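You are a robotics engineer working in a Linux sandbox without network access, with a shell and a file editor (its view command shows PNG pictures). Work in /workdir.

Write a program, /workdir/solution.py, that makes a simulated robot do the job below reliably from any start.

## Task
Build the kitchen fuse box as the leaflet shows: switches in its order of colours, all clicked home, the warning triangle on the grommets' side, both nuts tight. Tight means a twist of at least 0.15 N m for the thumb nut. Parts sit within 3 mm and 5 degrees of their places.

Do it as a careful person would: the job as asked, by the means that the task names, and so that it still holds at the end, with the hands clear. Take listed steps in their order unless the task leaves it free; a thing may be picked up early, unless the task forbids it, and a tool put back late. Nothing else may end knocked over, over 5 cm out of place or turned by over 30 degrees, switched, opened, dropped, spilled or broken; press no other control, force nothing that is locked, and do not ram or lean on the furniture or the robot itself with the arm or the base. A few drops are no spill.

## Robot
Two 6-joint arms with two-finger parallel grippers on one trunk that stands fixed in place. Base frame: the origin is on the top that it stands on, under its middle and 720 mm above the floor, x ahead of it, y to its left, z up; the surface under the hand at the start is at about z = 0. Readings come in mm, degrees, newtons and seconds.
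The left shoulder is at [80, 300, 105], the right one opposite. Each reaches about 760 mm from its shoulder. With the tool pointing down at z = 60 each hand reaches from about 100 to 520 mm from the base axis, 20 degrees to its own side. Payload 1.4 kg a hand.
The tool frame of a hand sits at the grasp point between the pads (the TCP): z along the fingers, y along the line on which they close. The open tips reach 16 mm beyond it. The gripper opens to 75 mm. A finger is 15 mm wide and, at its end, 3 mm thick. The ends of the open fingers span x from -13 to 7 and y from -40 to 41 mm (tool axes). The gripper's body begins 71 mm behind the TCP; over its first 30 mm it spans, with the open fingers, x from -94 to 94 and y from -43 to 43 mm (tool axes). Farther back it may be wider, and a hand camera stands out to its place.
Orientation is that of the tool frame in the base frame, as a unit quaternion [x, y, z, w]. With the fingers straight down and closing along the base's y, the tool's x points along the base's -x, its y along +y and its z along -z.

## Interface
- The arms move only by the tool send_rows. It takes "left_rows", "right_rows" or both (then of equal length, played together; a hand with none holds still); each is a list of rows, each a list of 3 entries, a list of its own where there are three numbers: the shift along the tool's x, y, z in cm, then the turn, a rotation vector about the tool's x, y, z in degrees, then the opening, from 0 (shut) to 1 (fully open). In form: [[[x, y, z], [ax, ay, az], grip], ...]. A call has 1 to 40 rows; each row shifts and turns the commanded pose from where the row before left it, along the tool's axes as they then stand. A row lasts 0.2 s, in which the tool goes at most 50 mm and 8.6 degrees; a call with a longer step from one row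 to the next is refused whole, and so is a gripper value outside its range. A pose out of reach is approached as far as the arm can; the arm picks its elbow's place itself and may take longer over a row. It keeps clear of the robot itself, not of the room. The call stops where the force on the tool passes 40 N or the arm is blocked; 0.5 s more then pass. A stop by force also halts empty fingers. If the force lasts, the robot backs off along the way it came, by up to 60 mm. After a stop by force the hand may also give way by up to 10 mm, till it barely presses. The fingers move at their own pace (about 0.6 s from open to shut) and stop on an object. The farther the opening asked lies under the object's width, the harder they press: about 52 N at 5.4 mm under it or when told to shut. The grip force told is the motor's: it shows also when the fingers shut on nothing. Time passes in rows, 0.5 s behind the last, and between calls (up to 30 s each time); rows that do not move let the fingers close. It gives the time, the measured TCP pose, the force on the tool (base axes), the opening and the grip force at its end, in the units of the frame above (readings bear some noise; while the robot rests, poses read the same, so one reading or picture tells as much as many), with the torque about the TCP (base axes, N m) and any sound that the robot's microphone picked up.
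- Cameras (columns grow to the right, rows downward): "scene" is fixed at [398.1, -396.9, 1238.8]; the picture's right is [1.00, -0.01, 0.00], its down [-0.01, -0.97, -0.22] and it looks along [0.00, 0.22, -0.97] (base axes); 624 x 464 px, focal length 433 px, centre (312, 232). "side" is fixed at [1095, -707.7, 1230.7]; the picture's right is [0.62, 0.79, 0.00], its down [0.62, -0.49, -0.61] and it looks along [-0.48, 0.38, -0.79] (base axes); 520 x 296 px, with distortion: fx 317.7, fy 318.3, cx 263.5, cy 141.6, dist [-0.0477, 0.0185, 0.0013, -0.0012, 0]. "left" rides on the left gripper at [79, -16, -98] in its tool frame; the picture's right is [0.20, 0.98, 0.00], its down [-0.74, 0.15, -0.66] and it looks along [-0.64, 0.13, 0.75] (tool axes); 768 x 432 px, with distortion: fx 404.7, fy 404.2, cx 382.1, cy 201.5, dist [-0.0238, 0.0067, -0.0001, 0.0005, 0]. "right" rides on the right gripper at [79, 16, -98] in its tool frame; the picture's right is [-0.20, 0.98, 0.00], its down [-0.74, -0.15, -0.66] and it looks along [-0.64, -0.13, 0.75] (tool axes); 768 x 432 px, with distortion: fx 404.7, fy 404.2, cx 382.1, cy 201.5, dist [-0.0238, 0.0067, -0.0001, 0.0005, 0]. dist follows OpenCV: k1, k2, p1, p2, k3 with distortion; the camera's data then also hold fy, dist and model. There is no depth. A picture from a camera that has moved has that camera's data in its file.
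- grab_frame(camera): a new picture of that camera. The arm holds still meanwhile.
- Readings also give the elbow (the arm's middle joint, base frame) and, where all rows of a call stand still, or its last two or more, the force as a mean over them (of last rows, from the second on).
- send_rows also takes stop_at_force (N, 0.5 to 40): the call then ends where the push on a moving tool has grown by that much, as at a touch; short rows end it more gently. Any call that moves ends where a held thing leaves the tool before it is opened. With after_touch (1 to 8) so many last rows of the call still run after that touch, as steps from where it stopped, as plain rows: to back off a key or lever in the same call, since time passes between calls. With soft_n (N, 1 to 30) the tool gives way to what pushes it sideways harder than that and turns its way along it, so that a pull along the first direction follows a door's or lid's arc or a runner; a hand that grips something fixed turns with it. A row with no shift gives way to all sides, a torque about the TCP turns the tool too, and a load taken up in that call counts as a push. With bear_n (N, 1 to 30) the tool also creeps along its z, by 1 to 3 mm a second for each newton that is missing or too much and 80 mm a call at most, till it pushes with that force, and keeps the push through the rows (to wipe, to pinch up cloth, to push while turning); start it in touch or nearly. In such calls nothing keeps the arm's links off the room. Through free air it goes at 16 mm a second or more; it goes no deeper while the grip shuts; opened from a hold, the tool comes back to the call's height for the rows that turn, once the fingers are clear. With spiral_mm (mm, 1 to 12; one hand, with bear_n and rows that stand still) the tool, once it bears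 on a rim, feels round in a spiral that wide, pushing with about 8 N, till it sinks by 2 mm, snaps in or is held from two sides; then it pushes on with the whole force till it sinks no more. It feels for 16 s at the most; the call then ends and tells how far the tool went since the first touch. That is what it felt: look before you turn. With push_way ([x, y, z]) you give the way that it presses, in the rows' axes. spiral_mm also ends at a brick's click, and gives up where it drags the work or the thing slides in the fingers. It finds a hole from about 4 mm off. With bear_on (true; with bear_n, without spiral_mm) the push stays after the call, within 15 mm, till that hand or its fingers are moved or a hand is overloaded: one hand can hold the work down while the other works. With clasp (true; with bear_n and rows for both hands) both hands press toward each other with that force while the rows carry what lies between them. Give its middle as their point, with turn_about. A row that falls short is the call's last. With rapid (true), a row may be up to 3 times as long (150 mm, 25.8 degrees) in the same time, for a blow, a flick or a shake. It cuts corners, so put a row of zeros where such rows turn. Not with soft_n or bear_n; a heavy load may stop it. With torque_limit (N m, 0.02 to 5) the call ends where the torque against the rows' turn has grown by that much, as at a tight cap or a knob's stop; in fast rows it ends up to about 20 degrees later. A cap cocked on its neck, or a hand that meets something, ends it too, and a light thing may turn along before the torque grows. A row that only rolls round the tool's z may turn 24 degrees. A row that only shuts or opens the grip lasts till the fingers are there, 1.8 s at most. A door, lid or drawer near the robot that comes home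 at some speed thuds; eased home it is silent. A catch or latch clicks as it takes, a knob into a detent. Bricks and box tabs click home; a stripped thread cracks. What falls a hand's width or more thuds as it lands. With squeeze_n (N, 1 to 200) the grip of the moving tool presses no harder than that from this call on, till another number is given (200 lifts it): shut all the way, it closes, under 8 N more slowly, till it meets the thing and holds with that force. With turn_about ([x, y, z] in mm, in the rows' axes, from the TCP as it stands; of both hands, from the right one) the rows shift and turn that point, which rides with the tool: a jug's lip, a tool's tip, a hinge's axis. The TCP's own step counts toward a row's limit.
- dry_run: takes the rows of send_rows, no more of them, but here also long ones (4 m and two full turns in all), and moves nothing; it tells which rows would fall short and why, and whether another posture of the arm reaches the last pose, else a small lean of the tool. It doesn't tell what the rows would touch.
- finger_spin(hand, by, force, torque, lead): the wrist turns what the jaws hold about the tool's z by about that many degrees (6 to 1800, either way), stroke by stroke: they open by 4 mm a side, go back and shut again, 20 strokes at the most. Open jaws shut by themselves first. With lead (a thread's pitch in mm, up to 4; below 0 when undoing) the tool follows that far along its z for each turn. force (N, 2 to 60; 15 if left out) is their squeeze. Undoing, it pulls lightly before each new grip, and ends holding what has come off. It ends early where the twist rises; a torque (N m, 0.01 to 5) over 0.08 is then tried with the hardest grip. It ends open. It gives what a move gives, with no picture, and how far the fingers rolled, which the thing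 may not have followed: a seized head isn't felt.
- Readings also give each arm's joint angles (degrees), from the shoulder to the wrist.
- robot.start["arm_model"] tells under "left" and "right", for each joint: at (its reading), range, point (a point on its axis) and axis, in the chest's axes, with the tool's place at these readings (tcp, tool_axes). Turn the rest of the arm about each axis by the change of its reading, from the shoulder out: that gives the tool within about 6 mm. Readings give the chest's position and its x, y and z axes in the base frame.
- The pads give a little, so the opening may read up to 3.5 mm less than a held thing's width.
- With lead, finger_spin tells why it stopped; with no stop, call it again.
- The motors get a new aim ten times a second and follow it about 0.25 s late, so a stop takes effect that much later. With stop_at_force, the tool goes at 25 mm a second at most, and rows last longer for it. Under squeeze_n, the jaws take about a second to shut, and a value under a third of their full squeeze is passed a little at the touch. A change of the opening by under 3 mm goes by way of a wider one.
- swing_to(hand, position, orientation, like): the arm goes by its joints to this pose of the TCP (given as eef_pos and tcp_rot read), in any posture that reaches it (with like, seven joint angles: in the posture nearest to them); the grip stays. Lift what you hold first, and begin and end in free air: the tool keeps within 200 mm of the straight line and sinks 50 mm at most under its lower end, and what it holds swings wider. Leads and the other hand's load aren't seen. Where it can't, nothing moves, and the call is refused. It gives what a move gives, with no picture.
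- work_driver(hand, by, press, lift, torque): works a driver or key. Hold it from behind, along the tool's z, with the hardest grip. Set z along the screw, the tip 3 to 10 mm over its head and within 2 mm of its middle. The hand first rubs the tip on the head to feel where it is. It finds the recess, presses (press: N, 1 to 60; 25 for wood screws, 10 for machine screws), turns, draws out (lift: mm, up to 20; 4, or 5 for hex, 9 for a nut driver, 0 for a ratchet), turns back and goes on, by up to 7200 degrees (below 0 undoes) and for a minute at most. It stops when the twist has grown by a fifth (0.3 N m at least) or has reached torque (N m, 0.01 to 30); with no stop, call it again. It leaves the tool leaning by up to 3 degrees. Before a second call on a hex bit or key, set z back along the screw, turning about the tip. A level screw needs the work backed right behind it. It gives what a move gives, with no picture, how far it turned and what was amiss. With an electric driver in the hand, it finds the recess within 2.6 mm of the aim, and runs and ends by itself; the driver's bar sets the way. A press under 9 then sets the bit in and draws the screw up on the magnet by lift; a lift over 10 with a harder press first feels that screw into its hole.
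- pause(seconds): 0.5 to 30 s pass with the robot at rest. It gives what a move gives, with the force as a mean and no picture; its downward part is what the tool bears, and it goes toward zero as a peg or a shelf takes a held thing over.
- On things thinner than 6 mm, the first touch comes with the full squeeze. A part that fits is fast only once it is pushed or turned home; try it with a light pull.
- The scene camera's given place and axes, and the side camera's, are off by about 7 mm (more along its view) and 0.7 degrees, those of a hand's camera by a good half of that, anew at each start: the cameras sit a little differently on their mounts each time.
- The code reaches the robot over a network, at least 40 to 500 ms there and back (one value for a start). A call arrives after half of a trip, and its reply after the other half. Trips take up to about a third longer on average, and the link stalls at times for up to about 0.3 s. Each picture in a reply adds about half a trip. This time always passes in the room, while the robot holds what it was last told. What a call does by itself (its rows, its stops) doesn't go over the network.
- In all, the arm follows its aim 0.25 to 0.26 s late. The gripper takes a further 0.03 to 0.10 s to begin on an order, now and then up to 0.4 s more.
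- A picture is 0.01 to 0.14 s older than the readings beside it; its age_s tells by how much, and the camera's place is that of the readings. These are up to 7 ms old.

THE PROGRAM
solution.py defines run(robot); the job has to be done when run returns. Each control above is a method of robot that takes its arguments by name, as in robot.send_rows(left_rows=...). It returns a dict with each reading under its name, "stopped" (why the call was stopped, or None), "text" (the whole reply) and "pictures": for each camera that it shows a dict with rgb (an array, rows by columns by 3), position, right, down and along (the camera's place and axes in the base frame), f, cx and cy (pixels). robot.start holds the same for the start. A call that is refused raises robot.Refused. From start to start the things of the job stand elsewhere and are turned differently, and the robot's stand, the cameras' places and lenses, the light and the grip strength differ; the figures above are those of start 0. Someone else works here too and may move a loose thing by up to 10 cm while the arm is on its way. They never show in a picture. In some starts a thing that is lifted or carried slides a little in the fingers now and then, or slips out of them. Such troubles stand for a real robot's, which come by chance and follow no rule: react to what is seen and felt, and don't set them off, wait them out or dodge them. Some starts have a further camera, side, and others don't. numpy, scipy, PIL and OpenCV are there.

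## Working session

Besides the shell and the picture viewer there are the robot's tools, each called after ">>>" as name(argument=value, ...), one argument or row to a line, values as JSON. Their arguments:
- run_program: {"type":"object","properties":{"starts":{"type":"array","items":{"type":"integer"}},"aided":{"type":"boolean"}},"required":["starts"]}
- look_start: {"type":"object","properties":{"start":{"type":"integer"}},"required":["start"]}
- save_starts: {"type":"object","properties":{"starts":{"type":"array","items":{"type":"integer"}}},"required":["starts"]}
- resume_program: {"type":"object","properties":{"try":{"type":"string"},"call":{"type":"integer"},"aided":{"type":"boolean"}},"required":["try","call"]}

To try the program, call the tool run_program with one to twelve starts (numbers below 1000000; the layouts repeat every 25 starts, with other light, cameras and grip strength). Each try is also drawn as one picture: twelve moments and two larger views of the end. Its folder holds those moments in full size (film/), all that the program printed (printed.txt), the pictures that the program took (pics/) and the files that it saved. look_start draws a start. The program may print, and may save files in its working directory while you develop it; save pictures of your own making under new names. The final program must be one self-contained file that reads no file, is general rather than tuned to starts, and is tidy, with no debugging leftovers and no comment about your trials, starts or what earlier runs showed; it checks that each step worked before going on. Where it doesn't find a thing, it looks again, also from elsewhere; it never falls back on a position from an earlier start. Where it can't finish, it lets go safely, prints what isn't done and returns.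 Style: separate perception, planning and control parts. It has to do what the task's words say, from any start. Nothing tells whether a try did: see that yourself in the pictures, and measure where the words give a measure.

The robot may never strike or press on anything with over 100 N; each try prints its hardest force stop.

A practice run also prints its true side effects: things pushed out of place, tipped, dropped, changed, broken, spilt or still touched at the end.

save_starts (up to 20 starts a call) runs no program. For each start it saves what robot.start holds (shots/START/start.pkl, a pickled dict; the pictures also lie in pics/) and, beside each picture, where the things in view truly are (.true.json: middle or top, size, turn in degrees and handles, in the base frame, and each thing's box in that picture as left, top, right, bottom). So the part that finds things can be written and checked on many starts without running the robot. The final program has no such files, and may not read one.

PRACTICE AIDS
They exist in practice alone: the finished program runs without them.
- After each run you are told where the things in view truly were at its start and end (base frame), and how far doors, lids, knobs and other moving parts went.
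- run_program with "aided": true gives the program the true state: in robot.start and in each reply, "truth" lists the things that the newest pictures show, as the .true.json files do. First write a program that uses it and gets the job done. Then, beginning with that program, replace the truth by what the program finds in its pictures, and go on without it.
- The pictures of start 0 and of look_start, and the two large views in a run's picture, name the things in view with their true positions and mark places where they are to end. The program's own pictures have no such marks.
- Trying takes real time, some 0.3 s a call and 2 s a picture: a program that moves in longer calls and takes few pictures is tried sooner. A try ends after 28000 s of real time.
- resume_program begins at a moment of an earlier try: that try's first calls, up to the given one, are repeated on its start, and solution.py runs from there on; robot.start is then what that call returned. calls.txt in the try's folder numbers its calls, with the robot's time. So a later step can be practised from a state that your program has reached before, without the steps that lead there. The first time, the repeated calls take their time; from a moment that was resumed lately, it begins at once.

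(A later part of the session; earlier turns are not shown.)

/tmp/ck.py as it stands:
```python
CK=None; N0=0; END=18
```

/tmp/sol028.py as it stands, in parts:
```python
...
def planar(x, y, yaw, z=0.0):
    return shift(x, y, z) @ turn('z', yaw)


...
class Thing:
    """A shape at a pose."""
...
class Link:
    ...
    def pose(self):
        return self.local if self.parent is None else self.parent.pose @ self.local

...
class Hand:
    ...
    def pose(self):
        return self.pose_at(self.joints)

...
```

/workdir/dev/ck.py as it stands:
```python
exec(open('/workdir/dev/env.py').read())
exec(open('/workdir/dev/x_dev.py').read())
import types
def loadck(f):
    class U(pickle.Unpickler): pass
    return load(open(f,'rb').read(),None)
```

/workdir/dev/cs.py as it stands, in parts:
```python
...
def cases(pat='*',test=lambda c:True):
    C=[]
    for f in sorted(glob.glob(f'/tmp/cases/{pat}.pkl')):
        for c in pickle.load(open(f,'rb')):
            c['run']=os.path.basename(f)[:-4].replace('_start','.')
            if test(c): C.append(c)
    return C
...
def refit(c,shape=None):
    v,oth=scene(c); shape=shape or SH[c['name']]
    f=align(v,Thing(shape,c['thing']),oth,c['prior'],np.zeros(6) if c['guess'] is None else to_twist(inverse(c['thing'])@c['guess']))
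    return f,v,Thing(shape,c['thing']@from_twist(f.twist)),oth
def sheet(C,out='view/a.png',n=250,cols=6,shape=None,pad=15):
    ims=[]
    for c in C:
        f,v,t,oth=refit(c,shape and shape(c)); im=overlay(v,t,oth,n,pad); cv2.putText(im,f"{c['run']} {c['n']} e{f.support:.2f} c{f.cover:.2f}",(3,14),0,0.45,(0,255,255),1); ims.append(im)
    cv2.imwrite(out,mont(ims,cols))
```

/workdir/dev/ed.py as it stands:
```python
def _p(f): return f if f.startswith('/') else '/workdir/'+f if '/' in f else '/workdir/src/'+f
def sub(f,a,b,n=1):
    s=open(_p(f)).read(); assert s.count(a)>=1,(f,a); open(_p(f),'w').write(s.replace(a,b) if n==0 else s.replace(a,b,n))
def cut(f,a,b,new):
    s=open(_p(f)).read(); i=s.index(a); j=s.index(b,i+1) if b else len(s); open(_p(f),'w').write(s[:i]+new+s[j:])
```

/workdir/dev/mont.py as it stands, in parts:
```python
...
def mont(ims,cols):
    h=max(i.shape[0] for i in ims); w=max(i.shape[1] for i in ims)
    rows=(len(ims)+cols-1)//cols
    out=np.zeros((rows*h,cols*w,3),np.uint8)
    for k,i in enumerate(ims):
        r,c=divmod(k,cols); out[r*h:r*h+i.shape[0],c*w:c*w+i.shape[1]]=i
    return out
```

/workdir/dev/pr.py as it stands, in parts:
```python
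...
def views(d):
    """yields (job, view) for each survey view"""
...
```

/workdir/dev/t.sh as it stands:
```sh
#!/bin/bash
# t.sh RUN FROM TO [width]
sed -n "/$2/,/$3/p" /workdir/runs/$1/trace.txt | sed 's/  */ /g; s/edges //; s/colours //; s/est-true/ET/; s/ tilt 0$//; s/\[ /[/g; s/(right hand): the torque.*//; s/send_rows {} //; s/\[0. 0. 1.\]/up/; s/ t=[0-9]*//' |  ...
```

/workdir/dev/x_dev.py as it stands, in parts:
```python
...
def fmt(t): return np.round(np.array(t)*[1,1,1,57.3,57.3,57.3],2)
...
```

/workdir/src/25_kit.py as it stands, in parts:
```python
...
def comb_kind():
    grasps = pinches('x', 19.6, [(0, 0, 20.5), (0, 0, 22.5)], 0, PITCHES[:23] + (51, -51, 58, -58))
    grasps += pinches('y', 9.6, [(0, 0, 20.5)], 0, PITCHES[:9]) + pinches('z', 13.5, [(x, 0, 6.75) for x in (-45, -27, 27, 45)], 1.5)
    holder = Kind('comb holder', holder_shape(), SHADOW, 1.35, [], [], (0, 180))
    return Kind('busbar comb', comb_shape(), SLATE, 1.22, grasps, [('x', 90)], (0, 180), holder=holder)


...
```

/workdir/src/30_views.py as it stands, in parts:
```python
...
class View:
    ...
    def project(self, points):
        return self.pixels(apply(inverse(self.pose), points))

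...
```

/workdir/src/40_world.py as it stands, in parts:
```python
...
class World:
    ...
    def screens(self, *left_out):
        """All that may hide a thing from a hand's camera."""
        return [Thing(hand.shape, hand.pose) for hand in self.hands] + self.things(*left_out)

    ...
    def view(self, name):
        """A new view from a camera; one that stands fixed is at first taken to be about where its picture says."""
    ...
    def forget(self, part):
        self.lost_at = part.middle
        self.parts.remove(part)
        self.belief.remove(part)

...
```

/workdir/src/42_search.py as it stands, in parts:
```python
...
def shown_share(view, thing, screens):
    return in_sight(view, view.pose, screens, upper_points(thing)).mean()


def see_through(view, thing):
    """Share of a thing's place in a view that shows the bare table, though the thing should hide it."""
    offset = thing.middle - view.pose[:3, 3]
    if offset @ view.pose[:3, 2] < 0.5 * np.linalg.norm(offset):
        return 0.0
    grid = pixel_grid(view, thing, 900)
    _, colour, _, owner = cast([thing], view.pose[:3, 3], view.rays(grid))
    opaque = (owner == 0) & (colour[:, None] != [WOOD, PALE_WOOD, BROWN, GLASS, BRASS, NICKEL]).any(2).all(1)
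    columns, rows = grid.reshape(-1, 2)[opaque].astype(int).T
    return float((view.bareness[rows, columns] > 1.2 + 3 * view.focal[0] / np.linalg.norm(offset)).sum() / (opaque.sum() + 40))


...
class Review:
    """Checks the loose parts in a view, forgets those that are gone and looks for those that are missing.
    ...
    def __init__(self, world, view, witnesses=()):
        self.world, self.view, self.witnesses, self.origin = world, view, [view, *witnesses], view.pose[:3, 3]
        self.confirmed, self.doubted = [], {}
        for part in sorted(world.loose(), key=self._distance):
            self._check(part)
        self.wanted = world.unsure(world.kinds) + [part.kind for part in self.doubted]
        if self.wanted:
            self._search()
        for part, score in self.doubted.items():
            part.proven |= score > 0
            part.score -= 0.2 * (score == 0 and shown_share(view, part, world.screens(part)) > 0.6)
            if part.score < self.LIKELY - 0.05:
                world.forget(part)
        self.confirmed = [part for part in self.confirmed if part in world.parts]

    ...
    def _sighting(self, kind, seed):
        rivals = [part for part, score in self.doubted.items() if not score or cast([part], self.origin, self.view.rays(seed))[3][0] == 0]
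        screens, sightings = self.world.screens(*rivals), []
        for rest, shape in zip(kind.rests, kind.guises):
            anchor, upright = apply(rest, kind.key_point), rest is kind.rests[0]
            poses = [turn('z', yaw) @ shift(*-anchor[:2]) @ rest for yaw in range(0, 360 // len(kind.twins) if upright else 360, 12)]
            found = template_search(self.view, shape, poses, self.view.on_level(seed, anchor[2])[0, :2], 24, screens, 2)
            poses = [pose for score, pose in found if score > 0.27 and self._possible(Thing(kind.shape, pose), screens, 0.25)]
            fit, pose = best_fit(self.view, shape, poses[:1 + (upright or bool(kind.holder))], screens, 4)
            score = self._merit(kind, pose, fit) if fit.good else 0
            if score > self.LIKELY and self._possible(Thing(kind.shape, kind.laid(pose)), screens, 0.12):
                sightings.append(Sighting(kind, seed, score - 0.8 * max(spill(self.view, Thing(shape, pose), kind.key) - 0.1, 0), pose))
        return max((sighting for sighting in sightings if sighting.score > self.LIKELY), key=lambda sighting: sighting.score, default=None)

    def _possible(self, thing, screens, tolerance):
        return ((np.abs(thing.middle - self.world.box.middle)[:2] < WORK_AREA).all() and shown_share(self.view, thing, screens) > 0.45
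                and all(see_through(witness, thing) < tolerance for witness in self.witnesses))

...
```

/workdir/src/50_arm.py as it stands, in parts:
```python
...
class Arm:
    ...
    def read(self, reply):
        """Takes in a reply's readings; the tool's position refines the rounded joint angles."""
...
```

```bash
cd /workdir; cat dev/rp.py | head -60; cat dev/ds.py | head -60; ls runs/028_start0/pics | head -60 | tr '\n' ' '; ls /tmp/ds /tmp/cases
```

```text
"""rp.py SOLUTION RUN.. : exact replay of a run with the solution that made it; dumps all fits of parts to /tmp/cases/RUN.pkl"""
import sys,os,pickle,glob,cv2
SOL,RUNS=sys.argv[1],sys.argv[2:]
class Refused(Exception): pass
class Play:
    Refused=Refused
    def __init__(s,d):
        s.log=pickle.load(open(d+'/log.pkl','rb')); s.start=s.log[0][2]; s.i=0
        pics=sorted((f for f in glob.glob(d+'/pics/*.png') if not f.split('/')[-1].startswith('000')),key=lambda f:int(f.split('/')[-1].split('_')[0]))
        s.pics=dict(zip([i for i,l in enumerate(s.log) if l[0]=='grab_frame'],pics))
    def __getattr__(s,n):
        def call(**k):
            s.i+=1
            if s.i>=len(s.log) or s.log[s.i][0]!=n: print('DIVERGED',s.i,n,file=sys.__stdout__); raise SystemExit
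            o=s.log[s.i][2]
            if o=='refused': raise Refused()
            if n=='grab_frame': s.file=s.pics[s.i]; o=dict(o,pictures={k['camera']:dict(s.start['pictures'][k['camera']],rgb=cv2.imread(s.file)[:,:,::-1])})
            return o
        return call
for d in RUNS:
    d=os.path.abspath(d); G={'__name__':'sol'}; exec(compile(open(SOL).read(),SOL,'exec'),G); r=Play(d); C=[]; World=G['World']; old=World.refine
    G['dump']=lambda *a: None
    def refine(w,v,p,guess=None):
        if not hasattr(v,'file'): v.file=r.file
        terms=p.terms()+G['carried'](v.camera.terms(),G['inverse'](v.pose)@p.pose,-1)
        c=dict(n=r.i,file=v.file,pose=v.pose,gains=v.gains,lens={a:b for a,b in r.start['pictures'][v.file.split('_')[-1][:-4]].items() if a!='rgb'},name=p.kind.name if p.kind else 'box',thing=p.pose,guess=guess,prior=w.belief.spread(terms)+w.NOISE,
               hands=[(h.opening,h.pose) for h in w.hands],box=w.box.pose,parts=[(q.kind.name,q.pose) for q in w.parts if q is not p],scenery=[t.pose for t in w.scenery],
               state='loose' if p.parent is None else 'seat' if p.parent is w.box else 'held',truth=[t for t in G['D']['r'].truth or [] if p.kind and G['match'](p.kind,t['name'])])
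        f=old(w,v,p,guess); c.update(fit=(f.support,f.cover,f.size,f.good),twist=f.twist); C.append(c); return f
    World.refine=refine; os.makedirs('/tmp/rp'+d[-3:],exist_ok=True); os.chdir('/tmp/rp'+d[-3:])
    try: G['run'](r)
    except SystemExit: sys.stdout=sys.__stdout__
    os.chdir('/workdir'); os.makedirs('/tmp/cases',exist_ok=True); pickle.dump(C,open('/tmp/cases/'+os.path.basename(d)+'.pkl','wb')); print(d,len(C),r.i,len(r.log))
"""ds.py RUN.. : dataset of survey views with truth-initialised part poses -> /tmp/ds/RUN.pkl"""
import sys; ARGS=sys.argv[1:]; sys.argv=sys.argv[:1]; _n=__name__; __name__='x'
exec(open('/workdir/dev/pr.py').read()); __name__=_n
def true_poses(kind,t):
    if t['tilt']<20: rests=[shift(z=t['foot_top_z'][0])@kind._resting(np.eye(4))]; yaws=[0,180] if len(kind.twins)==1 else [0]
    else: rests=kind.rests[1:]; yaws=[0,180,90,270]
    return [planar(*t['centre'][:2],t['yaw']+y)@r for r in rests for y in yaws]
def build(d):
    out=[]; first=True; pend=None
    for job,v in views(d):
        w=job.world
        if pend is None:
            pend=[(k,t) for t in D['r'].seen for k in job.kinds if match(k,t['name'])]; off=np.zeros(3)
        if not hasattr(v,'file'): continue
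        for k,t in list(pend):
            c=[shift(*off)@p for p in true_poses(k,t)]
            if np.linalg.norm(c[0][:3,3]-v.pose[:3,3])>480 or shown_share(v,Thing(k.shape,c[0]),w.screens())<0.7: continue
            fs=[(align(v,Thing(k.shape,p),w.screens(),on_table(p,6,2,2,1)),p) for p in c]; f,p=max(fs,key=lambda r:r[0].score)
            if f.good:
                p=p@from_twist(f.twist)
                if len(k.twins)==1 and rightness(v,k.shape,p,w.screens())<0: p=p@HALF_TURN
                part=w.add(k,k.laid(p),8,f.score,np.zeros(3)); part.t=t; w.refine(v,part,p); pend.remove((k,t))
                off=np.mean([q.middle-q.t['centre'] for q in w.parts],0)*[1,1,0]
        for p in w.parts:
            if np.linalg.norm(p.middle-v.pose[:3,3])<520 and shown_share(v,p,w.screens(p))>0.3: w.refine(v,p)
        out.append(dict(file=v.file,pose=v.pose,gains=v.gains,lens={a:b for a,b in D['r'].start['pictures'][v.file.split('_')[-1][:-4]].items() if a!='rgb'},hands=[(h.opening,h.pose) for h in w.hands],hs=[(h.joints,h.offset.value.copy(),h.sag.value.copy(),h.play.value.copy(),h.slack.value.copy(),h.base.local,h.camera.local,h.opening) for h in w.hands],box=w.box.pose,scenery=[t.pose for t in w.scenery]))
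    rel=[(p.kind.name,inverse(w.box.pose)@p.pose) for p in w.parts]+[(k.name,inverse(w.box.pose)@shift(*off)@true_poses(k,t)[0]) for k,t in pend]
    print(d,'unfitted',[k.name for k,t in pend])
    os.makedirs('/tmp/ds',exist_ok=True); pickle.dump((out,rel),open('/tmp/ds/'+d.split('/')[-1]+'.pkl','wb'))
KINDS={k.name:k for k in dict.fromkeys(s.kind for s in leaflet_seats())}
BASE=base_shape()
def data(name):
    """yields (view, screens, [(kind, thing)])"""
    out,rel=pickle.load(open(f'/tmp/ds/{name}.pkl','rb'))
    for o in out:
        v=View(dict(o['lens'],rgb=cv2.imread(o['file'])[:,:,::-1]),o['gains']); v.pose=o['pose']; v.file=o['file']
        parts=[(KINDS[n],Thing(KINDS[n].shape,o['box']@p)) for n,p in rel]
        yield v,[Thing(hand_shape(round(a,1)),p) for a,p in o['hands']]+[Thing(BASE,o['box'])],parts
def worlds(name,which=None):
    """yields (index, empty world, view, truth parts)"""
    out,rel=pickle.load(open(f'/tmp/ds/{name}.pkl','rb')); r=Log('runs/'+name); kinds=list(KINDS.values()); kinds+=[k.holder for k in kinds if k.holder]
    for i,o in enumerate(out):
        if which is not None and i not in which: continue
        w=World(r,kinds); w.box=Piece(w.belief,BASE,o['box'],spreads(.3,.3,.1,.1)); w.scenery=[Thing(STAND,p) for p in o['scenery']]
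        for h,s in zip(w.hands,o['hs']): h.joints,h.offset.value,h.sag.value,h.play.value,h.slack.value,h.base.local,h.camera.local,h.opening=s
        w.belief.covariance*=1e-3
        v=View(dict(o['lens'],rgb=cv2.imread(o['file'])[:,:,::-1]),o['gains']); v.file=o['file']; v.pose=o['pose']
        v.camera=Link(w.belief,o['pose'],spreads(1,1,.2,.2)); v.arms=[p for h in w.hands for p in h.body]
        yield i,w,v,[(KINDS[n],Thing(KINDS[n].shape,o['box']@p)) for n,p in rel]
STAND=stand_shape()
if __name__=='__main__':
    for d in ARGS: build(d)
000_left.json 000_left.png 000_right.json 000_right.png 000_scene.json 000_scene.png 000_side.json 000_side.png 009_scene.json 009_scene.png 014_left.json 014_left.png 018_left.json 018_left.png 022_left.json 022_left.png 031_right.json 031_right.png 035_right.json 035_right.png 039_right.json 039_right.png 043_scene.json 043_scene.png 044_scene.json 044_scene.png 049_right.json 049_right.png 056_left.json 056_left.png 062_right.json 062_right.png 066_right.json 066_right.png 070_right.json 070_right.png 074_right.json 074_right.png 077_right.json 077_right.png 083_left.json 083_left.png 087_left.json 087_left.png 091_left.json 091_left.png 097_right.json 097_right.png 100_right.json 100_right.png 104_right.json 104_right.png 110_left.json 110_left.png 113_left.json 113_left.png 117_left.json 117_left.png 120_left.json 120_left.png /tmp/cases:
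028_start0.pkl
028_start1.pkl
028_start2.pkl
028_start6.pkl

/tmp/ds:
027_start0.pkl
027_start1.pkl
027_start2.pkl
027_start3.pkl
```

```bash
cd /workdir; cat dev/pr.py; cat dev/env.py; cat dev/d3.py
```

```text
"""pr.py RUN.. : perception-only replay of a survey run"""
exec(open('/workdir/dev/ck.py').read())
class Log:
    Refused=Exception
    def __init__(s,d):
        s.log=pickle.load(open(d+'/log.pkl','rb')); s.start=s.log[0][2]; s.n=0; s.t=0; s.wall=0; s.seen=list(s.start.get('truth') or [])
        pics=sorted((f for f in glob.glob(d+'/pics/*.png') if not f.split('/')[-1].startswith('000')),key=lambda f:int(f.split('/')[-1].split('_')[0]))
        s.pics=dict(zip([i for i,l in enumerate(s.log) if l[0]=='grab_frame'],pics))
        for l in s.log[1:]:
            for t in (l[2].get('truth') or []) if l[0]=='grab_frame' else []:
                if not any(u['name']==t['name'] and (t['name'] not in('thumb nut','cable grommet') or np.linalg.norm(np.subtract(u['centre'],t['centre']))<15) for u in s.seen): s.seen.append(t)
    def swing_to(s,**k): return s.start
    def grab_frame(s,camera):
        assert camera in s.pics[s.n]
        return {'pictures':{camera:dict(s.start['pictures'][camera],rgb=cv2.imread(s.pics[s.n])[:,:,::-1])}}
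def views(d):
    """yields (job, view) for each survey view"""
    r=Log(d); job=Job(r); D.update(r=r,job=job,t0=time.time(),quiet=1); w=job.world; scenes=0
    for i,(m,a,o,_) in enumerate(r.log):
        r.n=i
        if i==0 or o=='refused': continue
        if m!='grab_frame':
            side=a.get('hand') or ('left' if 'left_rows' in a else 'right'); job.workers[w.hands[side=='right']].arm.read(o); continue
        c=a['camera']
        if c=='scene':
            scenes+=1; v=w.view(c)
            if scenes==1:
                p=find_box(v,v.arms+w.fixtures); w.box=Piece(w.belief,base_shape(),p,on_table(p,30,5)); w.refine(v,w.box)
            elif scenes==2: w.refine(v,w.box); w.scenery=find_stands(v,w.box.pose,v.arms+w.things())
            if scenes>1: yield job,v
            continue
        v=w.look(w.hands[c=='right'])
        if scenes<2:
            g=find_box(v,w.screens(w.box),w.box.pose)
            if g is not None: w.refine(v,w.box,g)
        else:
            w.refine(v,w.box); v.file=r.pics[i]; yield job,v
if __name__=='__main__':
    install()
    for d in sys.argv[1:]:
        k=0; W=[]
        for job,v in views(d):
            if hasattr(v,'file'):
                t0=time.time(); k+=1; Review(job.world,v,W); print(k,v.file[-14:],f'{time.time()-t0:.1f}s')
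                if not job.world.unsure(job.kinds): break
            W.append(v)
        report(job); print('missing',[k.name for k in job.world.missing(job.world.kinds)])
import sys,pickle,json,time,glob,os
sys.path.insert(0,'/workdir/dev')
for _f in sorted(glob.glob('/workdir/src/[0-9]*.py')): exec(compile(open(_f).read(),_f,'exec'))
from mont import mont
np.set_printoptions(precision=2,suppress=True,linewidth=200)
_s=open('/workdir/dev/core.py').read(); exec(_s[_s.index('def toview'):])
def start(s): return pickle.load(open(f'/workdir/shots/{s}/start.pkl','rb'))
def truth(s): return json.load(open(f'/workdir/shots/{s}/pics/000_scene.true.json'))['things']
import sys; RUNS=sys.argv[1:]; sys.argv=sys.argv[:1]; __name__='x'; exec(open('/workdir/dev/ds.py').read())
for name in RUNS:
    T=0; hn=0; n=0; hit=0
    for i,w,v,parts in worlds(name):
        t0=time.time(); Review(w,v); T+=time.time()-t0; out=[]
        for k,t in parts:
            d=np.linalg.norm(t.middle-v.pose[:3,3]); sh=shown_share(v,t,w.screens(*w.parts)+[u for _,u in parts if u is not t]) if d<520 else 0
            got=[p for p in w.parts if p.kind is k and np.linalg.norm(p.middle-t.middle)<12 and p.pose[2,2]*t.pose[2,2]+p.pose[2,1]*t.pose[2,1]>.7 or p.kind is k and k.holder and np.linalg.norm(p.middle-t.middle)<12]
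            for p in got[:1]: p.ok=1
            if sh>0.7:
                n+=1; hit+=bool(got)
                if not got: out.append(f'MISS {k.name} d{d:.0f} s{sh:.1f}')
        out+=[f'{"nut" if p.kind.name=="thumb nut" else "FALSE "+p.kind.name} {p.middle.round().astype(int)} {p.score:.2f}' for p in w.parts if not hasattr(p,'ok') and not(p.kind.name=='thumb nut' and p.score>1.1) and not(p.kind.name=='comb holder' and np.linalg.norm(apply(inverse(w.box.pose),p.middle)[:2]-[-265,-53])<9)]; hn+=len([p for p in w.parts if p.kind.name=='comb holder'])
        if out: print(name[-2:],i,'; '.join(out))
    print(name,'recall',hit,n,'holders',hn,f'time {T:.0f}')
```

```bash
cd /workdir; export OMP_NUM_THREADS=1 OPENBLAS_NUM_THREADS=1; cat > /tmp/c.py <<'E'
import sys; sys.argv=sys.argv[:1]; __name__='x'
exec(open('/workdir/dev/pr.py').read())
ims=[]; W=[]
for k,(job,v) in enumerate(views('runs/028_start0')):
    if D['r'].n>163: break
    if hasattr(v,'file'):
        w=job.world; kind=[k for k in job.kinds if k.holder][0]
        t=[t for t in D['r'].seen if t['name']=='busbar comb'][0]
        P=planar(t['centre'][0]-3,t['centre'][1]-2,t['yaw'])@kind.rests[1]; th=Thing(kind.shape,P)
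        sh=shown_share(v,th,w.screens()+v.arms); d=np.linalg.norm(th.middle-v.pose[:3,3])
        if sh>0.1:
            px=v.project(th.middle).astype(int); print(D['r'].n,f'{sh:.2f} {d:.0f}',px, 'see',see_through(v,th))
            im=np.clip(v.rgb,0,255).astype(np.uint8)[:,:,::-1].copy(); cv2.circle(im,tuple(int(a) for a in px),45,(0,0,255),1); cv2.putText(im,str(D['r'].n),(5,20),0,0.7,(0,255,255),2); ims.append(cv2.resize(im,(512,288)))
print(t)
cv2.imwrite('view/a.png',mont(ims,3))
E
python /tmp/c.py
```

```text
38 0.41 412 [499 333] see 0.0030211480362537764
43 0.22 381 [765  58] see 0.17446808510638298
68 0.89 383 [693 101] see 0.0
144 1.00 352 [118  83] see 0.10256410256410256
150 0.33 390 [497   2] see 0.0
{'name': 'busbar comb', 'centre': [97.0, 127.0, 5.0], 'size': [106.0, 10.0, 26.0], 'yaw': -54.0, 'tilt': 90, 'foot_top_z': [0.0, 10.0]}
```

View /workdir/view/a.png

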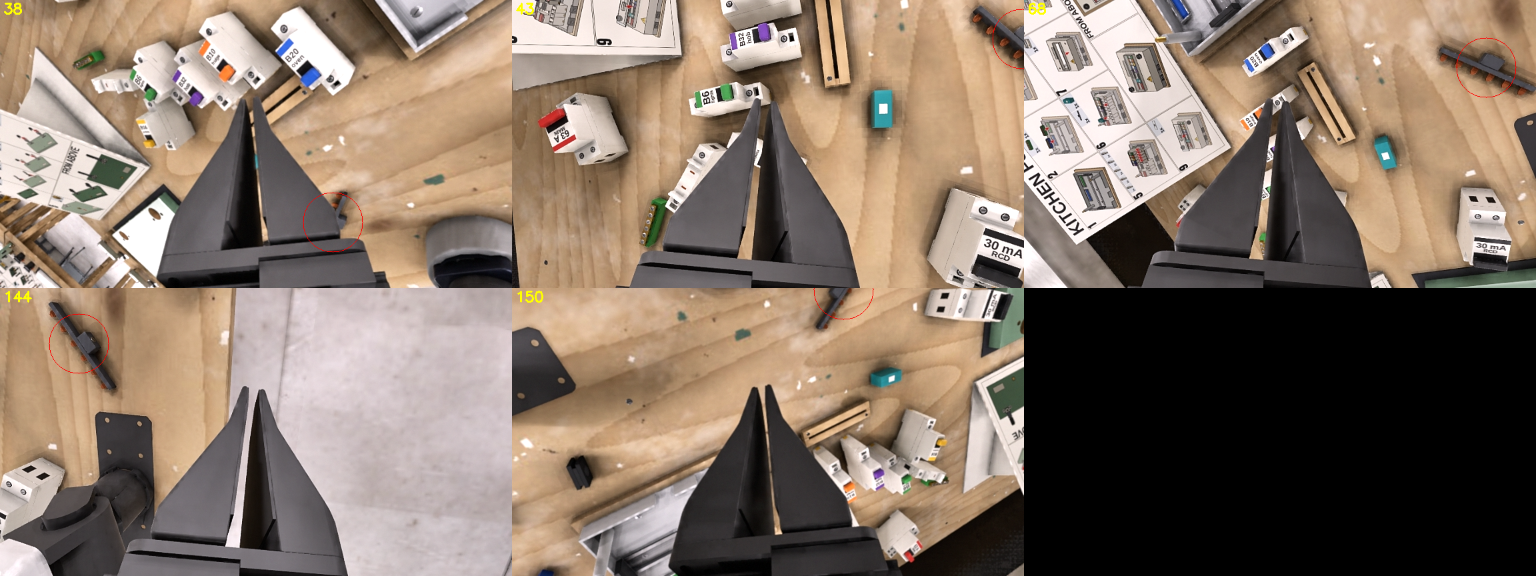

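```bash
cd /workdir; export OMP_NUM_THREADS=1 OPENBLAS_NUM_THREADS=1; cat > /tmp/c.py <<'E'
import sys; sys.argv=sys.argv[:1]; __name__='x'
exec(open('/workdir/dev/pr.py').read())
W=[]
ts=template_search
def template_search(v,shape,rests,c,*a):
    r=ts(v,shape,rests,c,*a); print('  ts',np.round(c),[(round(s,2),p[:2,3].round()) for s,p in r]); return r
bf=best_fit
def best_fit(*a):
    r=bf(*a); print('  bf',len(a[2]),r[0]); return r
po=Review._possible
def _possible(s,t,sc,tol):
    r=po(s,t,sc,tol); print('  possible',r,tol,f'{shown_share(s.view,t,sc):.2f}',[round(see_through(w,t),2) for w in s.witnesses if see_through(w,t)>0.02]); return r
Review._possible=_possible
for k,(job,v) in enumerate(views('runs/028_start0')):
    n=D['r'].n
    if n>145: break
    if n in(68,144):
        w=job.world; kind=[k for k in job.kinds if k.holder][0]; w.kinds=[kind]; print(n)
        Review(w,v,W); print([(p.kind.name,p.middle,p.score) for p in w.parts]); [w.forget(p) for p in list(w.parts)]
    W.append(v)
E
python /tmp/c.py
```

```text
  ts [330.   0.] [(0.66, array([ 323., -184.])), (0.62, array([ 323., -184.])), (0.49, array([ 323., -191.])), (0.49, array([ 323., -191.]))]
  bf 4 edges 0.80 of 674, colours 0.93
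  ts [ 325. -190.] [(0.5, array([ 325., -176.]))]
  bf 1 edges 0.71 of 411, colours 0.97
  ts [ 322. -186.] [(0.54, array([ 329., -193.]))]
  bf 1 edges 0.71 of 560, colours 0.96
  ts [ 325. -185.] [(0.49, array([ 325., -185.]))]
  bf 1 edges 0.58 of 590, colours 0.93
  ts [ 327. -185.] [(0.5, array([ 320., -171.]))]
  bf 1 edges 0.75 of 461, colours 0.98
  ts [ 326. -183.] [(0.51, array([ 333., -183.]))]
  bf 1 edges 0.69 of 501, colours 0.97
  ts [ 328. -182.] [(0.43, array([ 328., -182.]))]
  bf 1 edges 0.73 of 490, colours 0.98
  ts [ 417. -783.] [(0.28, array([ 514., -481.]))]
  ts [ 417. -183.] [(0.61, array([ 465., -134.]))]
  ts [417. 417.] [(0.43, array([332., 574.]))]
  ts [ 417. -783.] [(0.23, array([ 514., -481.]))]
  ts [ 417. -183.] [(0.4, array([ 453., -134.]))]
  ts [417. 417.] [(0.43, array([332., 574.]))]
68
  ts [ 95. 121.] [(0.21, array([ 81., 146.])), (0.19, array([ 78., 129.]))]
  bf 0 edges 0.00 of 0, colours 0.00
  ts [ 92. 125.] [(0.5, array([102., 131.])), (0.31, array([ 82., 108.]))]
  possible True 0.25 0.85 [0.05, 0.1, 0.11, 0.14]
  possible False 0.25 0.85 [0.29, 0.28, 0.29, 0.05, 0.34]
  bf 1 edges 0.58 of 281, colours 0.96
  possible False 0.12 0.89 [0.13, 0.13, 0.2]
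  ts [173. 381.] [(0.36, array([190., 399.])), (0.35, array([187., 379.]))]
  possible True 0.25 0.82 []
  possible True 0.25 0.93 [0.1, 0.1]
  bf 2 edges 0.00 of 0, colours 0.00
  ts [174. 397.] [(0.51, array([184., 412.])), (0.43, array([184., 390.]))]
  possible True 0.25 0.93 []
  possible True 0.25 0.89 []
  bf 2 edges 0.00 of 0, colours 0.00
  ts [244. 383.] [(0.35, array([218., 394.])), (0.33, array([224., 392.]))]
  possible True 0.25 0.86 [0.03]
  possible True 0.25 0.93 []
  bf 2 edges 0.00 of 0, colours 0.00
  ts [247. 399.] [(0.45, array([232., 389.])), (0.44, array([232., 411.]))]
  possible True 0.25 0.74 []
  possible True 0.25 0.89 [0.1]
  bf 2 edges 0.00 of 0, colours 0.00
  ts [157. 342.] [(0.32, array([180., 367.])), (0.28, array([177., 367.]))]
  possible False 0.25 0.96 [0.14, 0.33, 0.34, 0.37]
  possible False 0.25 1.00 [0.14, 0.27, 0.28]
  bf 0 edges 0.00 of 0, colours 0.00
  ts [157. 356.] [(0.36, array([175., 396.])), (0.35, array([169., 392.]))]
  possible False 0.25 1.00 [0.11, 0.3, 0.32]
  possible True 0.25 0.89 [0.15, 0.16]
  bf 1 edges 0.00 of 0, colours 0.00
[]
144
  ts [ 80. 124.] [(0.38, array([ 82., 130.])), (0.32, array([ 71., 124.]))]
  possible False 0.25 1.00 [0.09, 0.28, 0.3, 0.1, 0.79, 0.32, 0.06]
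  possible False 0.25 0.93 [0.38, 0.63, 0.61, 0.33, 0.74, 0.11]
  bf 0 edges 0.00 of 0, colours 0.00
  ts [ 91. 125.] [(0.5, array([ 99., 134.])), (0.37, array([ 76., 123.]))]
  possible True 0.25 1.00 [0.03, 0.15, 0.16, 0.18, 0.06, 0.07]
  possible False 0.25 1.00 [0.1, 0.22, 0.21, 0.03, 0.36, 0.24, 0.07]
  bf 1 edges 0.72 of 281, colours 0.84
  possible False 0.12 1.00 [0.15, 0.15, 0.23, 0.08]
  ts [ 10. 235.] [(0.31, array([ 16., 261.])), (0.24, array([ 27., 261.]))]
  possible False 0.25 0.93 [0.66, 0.67, 0.73, 0.28, 0.04]
  bf 0 edges 0.00 of 0, colours 0.00
  ts [ 18. 242.] [(0.35, array([ 32., 251.])), (0.34, array([ 10., 250.]))]
  possible False 0.25 0.85 [0.09, 0.44, 0.45, 0.25, 0.17, 0.17]
  possible False 0.25 0.59 [0.03, 0.4, 0.41, 0.26, 0.3, 0.11]
  bf 0 edges 0.00 of 0, colours 0.00
[]
```

```bash
cd /workdir; export OMP_NUM_THREADS=1 OPENBLAS_NUM_THREADS=1; cat > /tmp/e.py <<'E'
exec(open('/workdir/dev/ed.py').read())
sub('42_search.py','''def see_through(view, thing):
    """Share of a thing's place in a view that shows the bare table, though the thing should hide it."""''','''def see_through(view, thing, margin=3):
    """Share of a thing's place in a view that shows the bare table for a margin around, though the thing should hide it."""''')
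sub('42_search.py','1.2 + 3 * view.focal[0]','1.2 + margin * view.focal[0]')
sub('42_search.py',"world, view, [view, *witnesses], view.pose[:3, 3]","world, view, list(witnesses), view.pose[:3, 3]")
sub('42_search.py',"screens, 0.12):","screens, 0.12 + max(score - 1, 0) / 2):")
sub('42_search.py',"and all(see_through(witness, thing) < tolerance for witness in self.witnesses))","and see_through(self.view, thing) < tolerance and all(see_through(witness, thing, 4.5) < tolerance for witness in self.witnesses))")
E
python /tmp/e.py; python /tmp/c.py | grep -v "^  ts\|^  bf\|possible"; cat > /tmp/k.py <<'E'
exec(open('/workdir/dev/cs.py').read())
C=cases('028_start1',lambda c:c['name']=='surge cartridge' and c['state']!='loose')
for c in C: f=refit(c)[0]; print(c['n'],c['state'],np.round(c['fit'],2),fmt(c['twist']),'->',f,fmt(f.twist))
sheet(C)
E
python /tmp/k.py; dev/t.sh 028_start1 "seat 13 " "seat 14 " 170
```

```text
68
[('busbar comb', array([ 93.27, 124.69,   4.8 ]), np.float64(1.3190620600160385))]
144
[('busbar comb', array([ 91.04, 125.95,   4.78]), np.float64(1.3477993468371867))]
762 held [  0.27   0.71 124.     1.  ] [ 0.46 -0.26  1.36 -0.29 -0.6  -0.5 ] -> edges 0.30 of 124, colours 0.71 [ 0.52 -0.29  1.33 -0.35 -0.77 -0.5 ]
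764 held [  0.34   0.71 119.     1.  ] [ 0.04  0.03 -0.02  0.08 -0.7  -0.19] -> edges 0.36 of 120, colours 0.72 [ 0.    0.03 -0.02  0.13 -0.51 -0.17]
772 held [ 0.29  0.67 63.    1.  ] [-3.76 -0.19  1.84 -0.21  9.71 -0.  ] -> edges 0.30 of 63, colours 0.68 [-3.74 -0.2   1.83 -0.23  9.7   0.02]
777 seat [ 0.62  0.97 76.    1.  ] [-0.3  -0.17  3.9   0.42 -1.29  0.62] -> edges 0.74 of 76, colours 0.98 [-0.29 -0.17  4.11  0.46 -1.4   0.63]
791 held [ 0.92  0.97 97.    1.  ] [ 2.51 -1.46 -1.53 -2.83 -1.62 -0.44] -> edges 0.96 of 97, colours 0.98 [ 2.53 -1.48 -1.57 -2.88 -1.57 -0.44]
793 held [ 0.81  0.98 91.    1.  ] [-0.33 -0.21  0.22 -0.6   0.38 -0.39] -> edges 0.90 of 91, colours 0.98 [-0.27 -0.23  0.2  -0.64  0.31 -0.44]
804 seat [ 0.67  0.96 82.    1.  ] [-0.47  1.51  3.77  2.46  0.22  1.46] -> edges 0.69 of 85, colours 0.96 [-0.11  1.4   3.87  2.05  0.3   0.24]
[745] === seat 13 surge cartridge wall 2010 robot 1627
 [745] take surge cartridge [184. 235. 12.] right slant 33 width 38 at [-4.26 0. 30.64]
 [748] fit surge cartridge 0.53 of 102, 0.95 [-0.33 -0.5 -0.37 -0.03 -0.14 0.45] ET [-2.2 1.5 0.4] yaw -0.2
 [751] fit surge cartridge 0.91 of 135, 0.97 [1.95 -2.21 1.28 -0.26 -0.06 -0.76] ET [-3.1 3.9 0.5] yaw -0.9
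 settled 0.94 [752] off F [-1.0, -3.5, 0.1] w 51.0 
 settled 2.05 [757] off F [0.0, -0.1, 0.5] w 51.0 
 [758] width 37.3
 [758] insert
 [762] fit surge cartridge 0.27 of 124, 0.71 [0.46 -0.26 1.36 -0.29 -0.6 -0.5 ] ET [-4.7 -0.7 -5.7] yaw -0.6
 [764] fit surge cartridge 0.34 of 119, 0.71 [0.04 0.03 -0.02 0.08 -0.7 -0.19] ET [-4.4 -0.4 -5.2] yaw -0.7 tilt 1
 settled 0.49 [765] off [0.25 0.09 28.54 0.19 -0.11 -0.24] F [0.8, -0.6, -0.1] w 37.3 
 push 4 [767] off [0.85 0.05 2.82 -0.04 0.01 -0.07] F [0.8, 1.2, 2.3] w 37.3 
 push 8 [768] off [0.67 -0.77 1.35 -0.13 -0.23 0.1 ] F [1.9, 0.3, 5.6] w 37.3 
 push 12 [769] off [1.6 -0.63 -0.56 -0.32 -0.42 -0.02] F [-0.1, 0.6, 11.0] w 37.3 
 push 16 [770] off [1.8 -1.21 -1.25 -0.46 -0.56 0.01] F [-0.8, -1.2, 15.4] w 37.3 
 [772] fit surge cartridge 0.29 of 63, 0.67 [-3.76 -0.19 1.84 -0.21 9.71 -0. ] ET [-4. -2.2 -3.6] yaw -0.3 tilt 2
 [774] SEATED surge cartridge False [4.14 0.05 2.93 0.08 -9.8 0.04]
 [777] fit surge cartridge 0.62 of 76, 0.97 [-0.3 -0.17 3.9 0.42 -1.29 0.62] ET [-3.8 -2.1 0.2] yaw 0.3 tilt 2
 [777] MISS surge cartridge False [3.76 0.21 6.68 -0.4 -8.53 0.62]
Trying again, as the surge cartridge sits badly.
 [777] take surge cartridge [326. -137. 85.] right slant 11 width 38 at [-2.19 0. 32.29]
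 [780] fit surge cartridge 0.63 of 82, 0.97 [1.07 2.11 2.59 3.62 -3.81 1.19] ET [-4.8 -1.6 2.6] yaw 1.3 tilt 2
 [783] fit surge cartridge 0.86 of 95, 0.95 [0.78 -0.47 -1.25 -0.08 -3.31 -0.14] ET [-4.6 -1.7 1.4] yaw 1.0 tilt 2
 settled 0.63 [784] off F [0.8, 0.0, -0.6] w 50.8 
 settled 0.62 [786] off F [0.8, -0.4, -0.2] w 50.8 
 [787] width 37.3
 [787] insert
 [791] fit surge cartridge 0.92 of 97, 0.97 [2.51 -1.46 -1.53 -2.83 -1.62 -0.44] ET [-3.8 -0.1 -1. ] yaw 0.4 tilt 3
 [793] fit surge cartridge 0.81 of 91, 0.98 [-0.33 -0.21 0.22 -0.6 0.38 -0.39] ET [-4.3 -0.3 -0.9] yaw -0.8 tilt 2
 settled 0.90 [793] off [-0.04 -0.45 27.47 0.41 -0.48 -0.37] F [-1.4, -0.5, -1.2] w 37.3 
 push 4 [795] off [-0.35 -0.42 5.6 0.09 0.23 0.05] F [-0.7, 0.3, 3.1] w 37.3 
 push 8 [796] off [-1.32 -0.63 5.14 0.12 0.23 0.13] F [0.1, 0.2, 6.8] w 37.3 
 push 12 [797] off [-0.54 -0.5 3.17 -0.19 0.01 0.11] F [0.6, 0.3, 10.1] w 37.3 
 [798] None snap ["right joints allow a turn about the tool's z of: [180.0, -60.0]", 'heard: snap']
 push 16 [798] off [-0.84 -0.8 -0.22 -0.45 -0.17 0.19] F [-0.2, -0.1, 14.4] w 37.3 snap
 [801] SEATED surge cartridge True [-0.61 -0.3 1.3 -0.33 -0.17 0.04]
 [804] fit surge cartridge 0.67 of 82, 0.96 [-0.47 1.51 3.77 2.46 0.22 1.46] ET [-4.7 -0.8 2.3] yaw 1.1 tilt 1
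 [804] MISS surge cartridge True [0.44 -1.48 3.62 -2.8 -0.39 1.49]
[804] === seat 14 fuse box cover wall 2140 robot 1743
```

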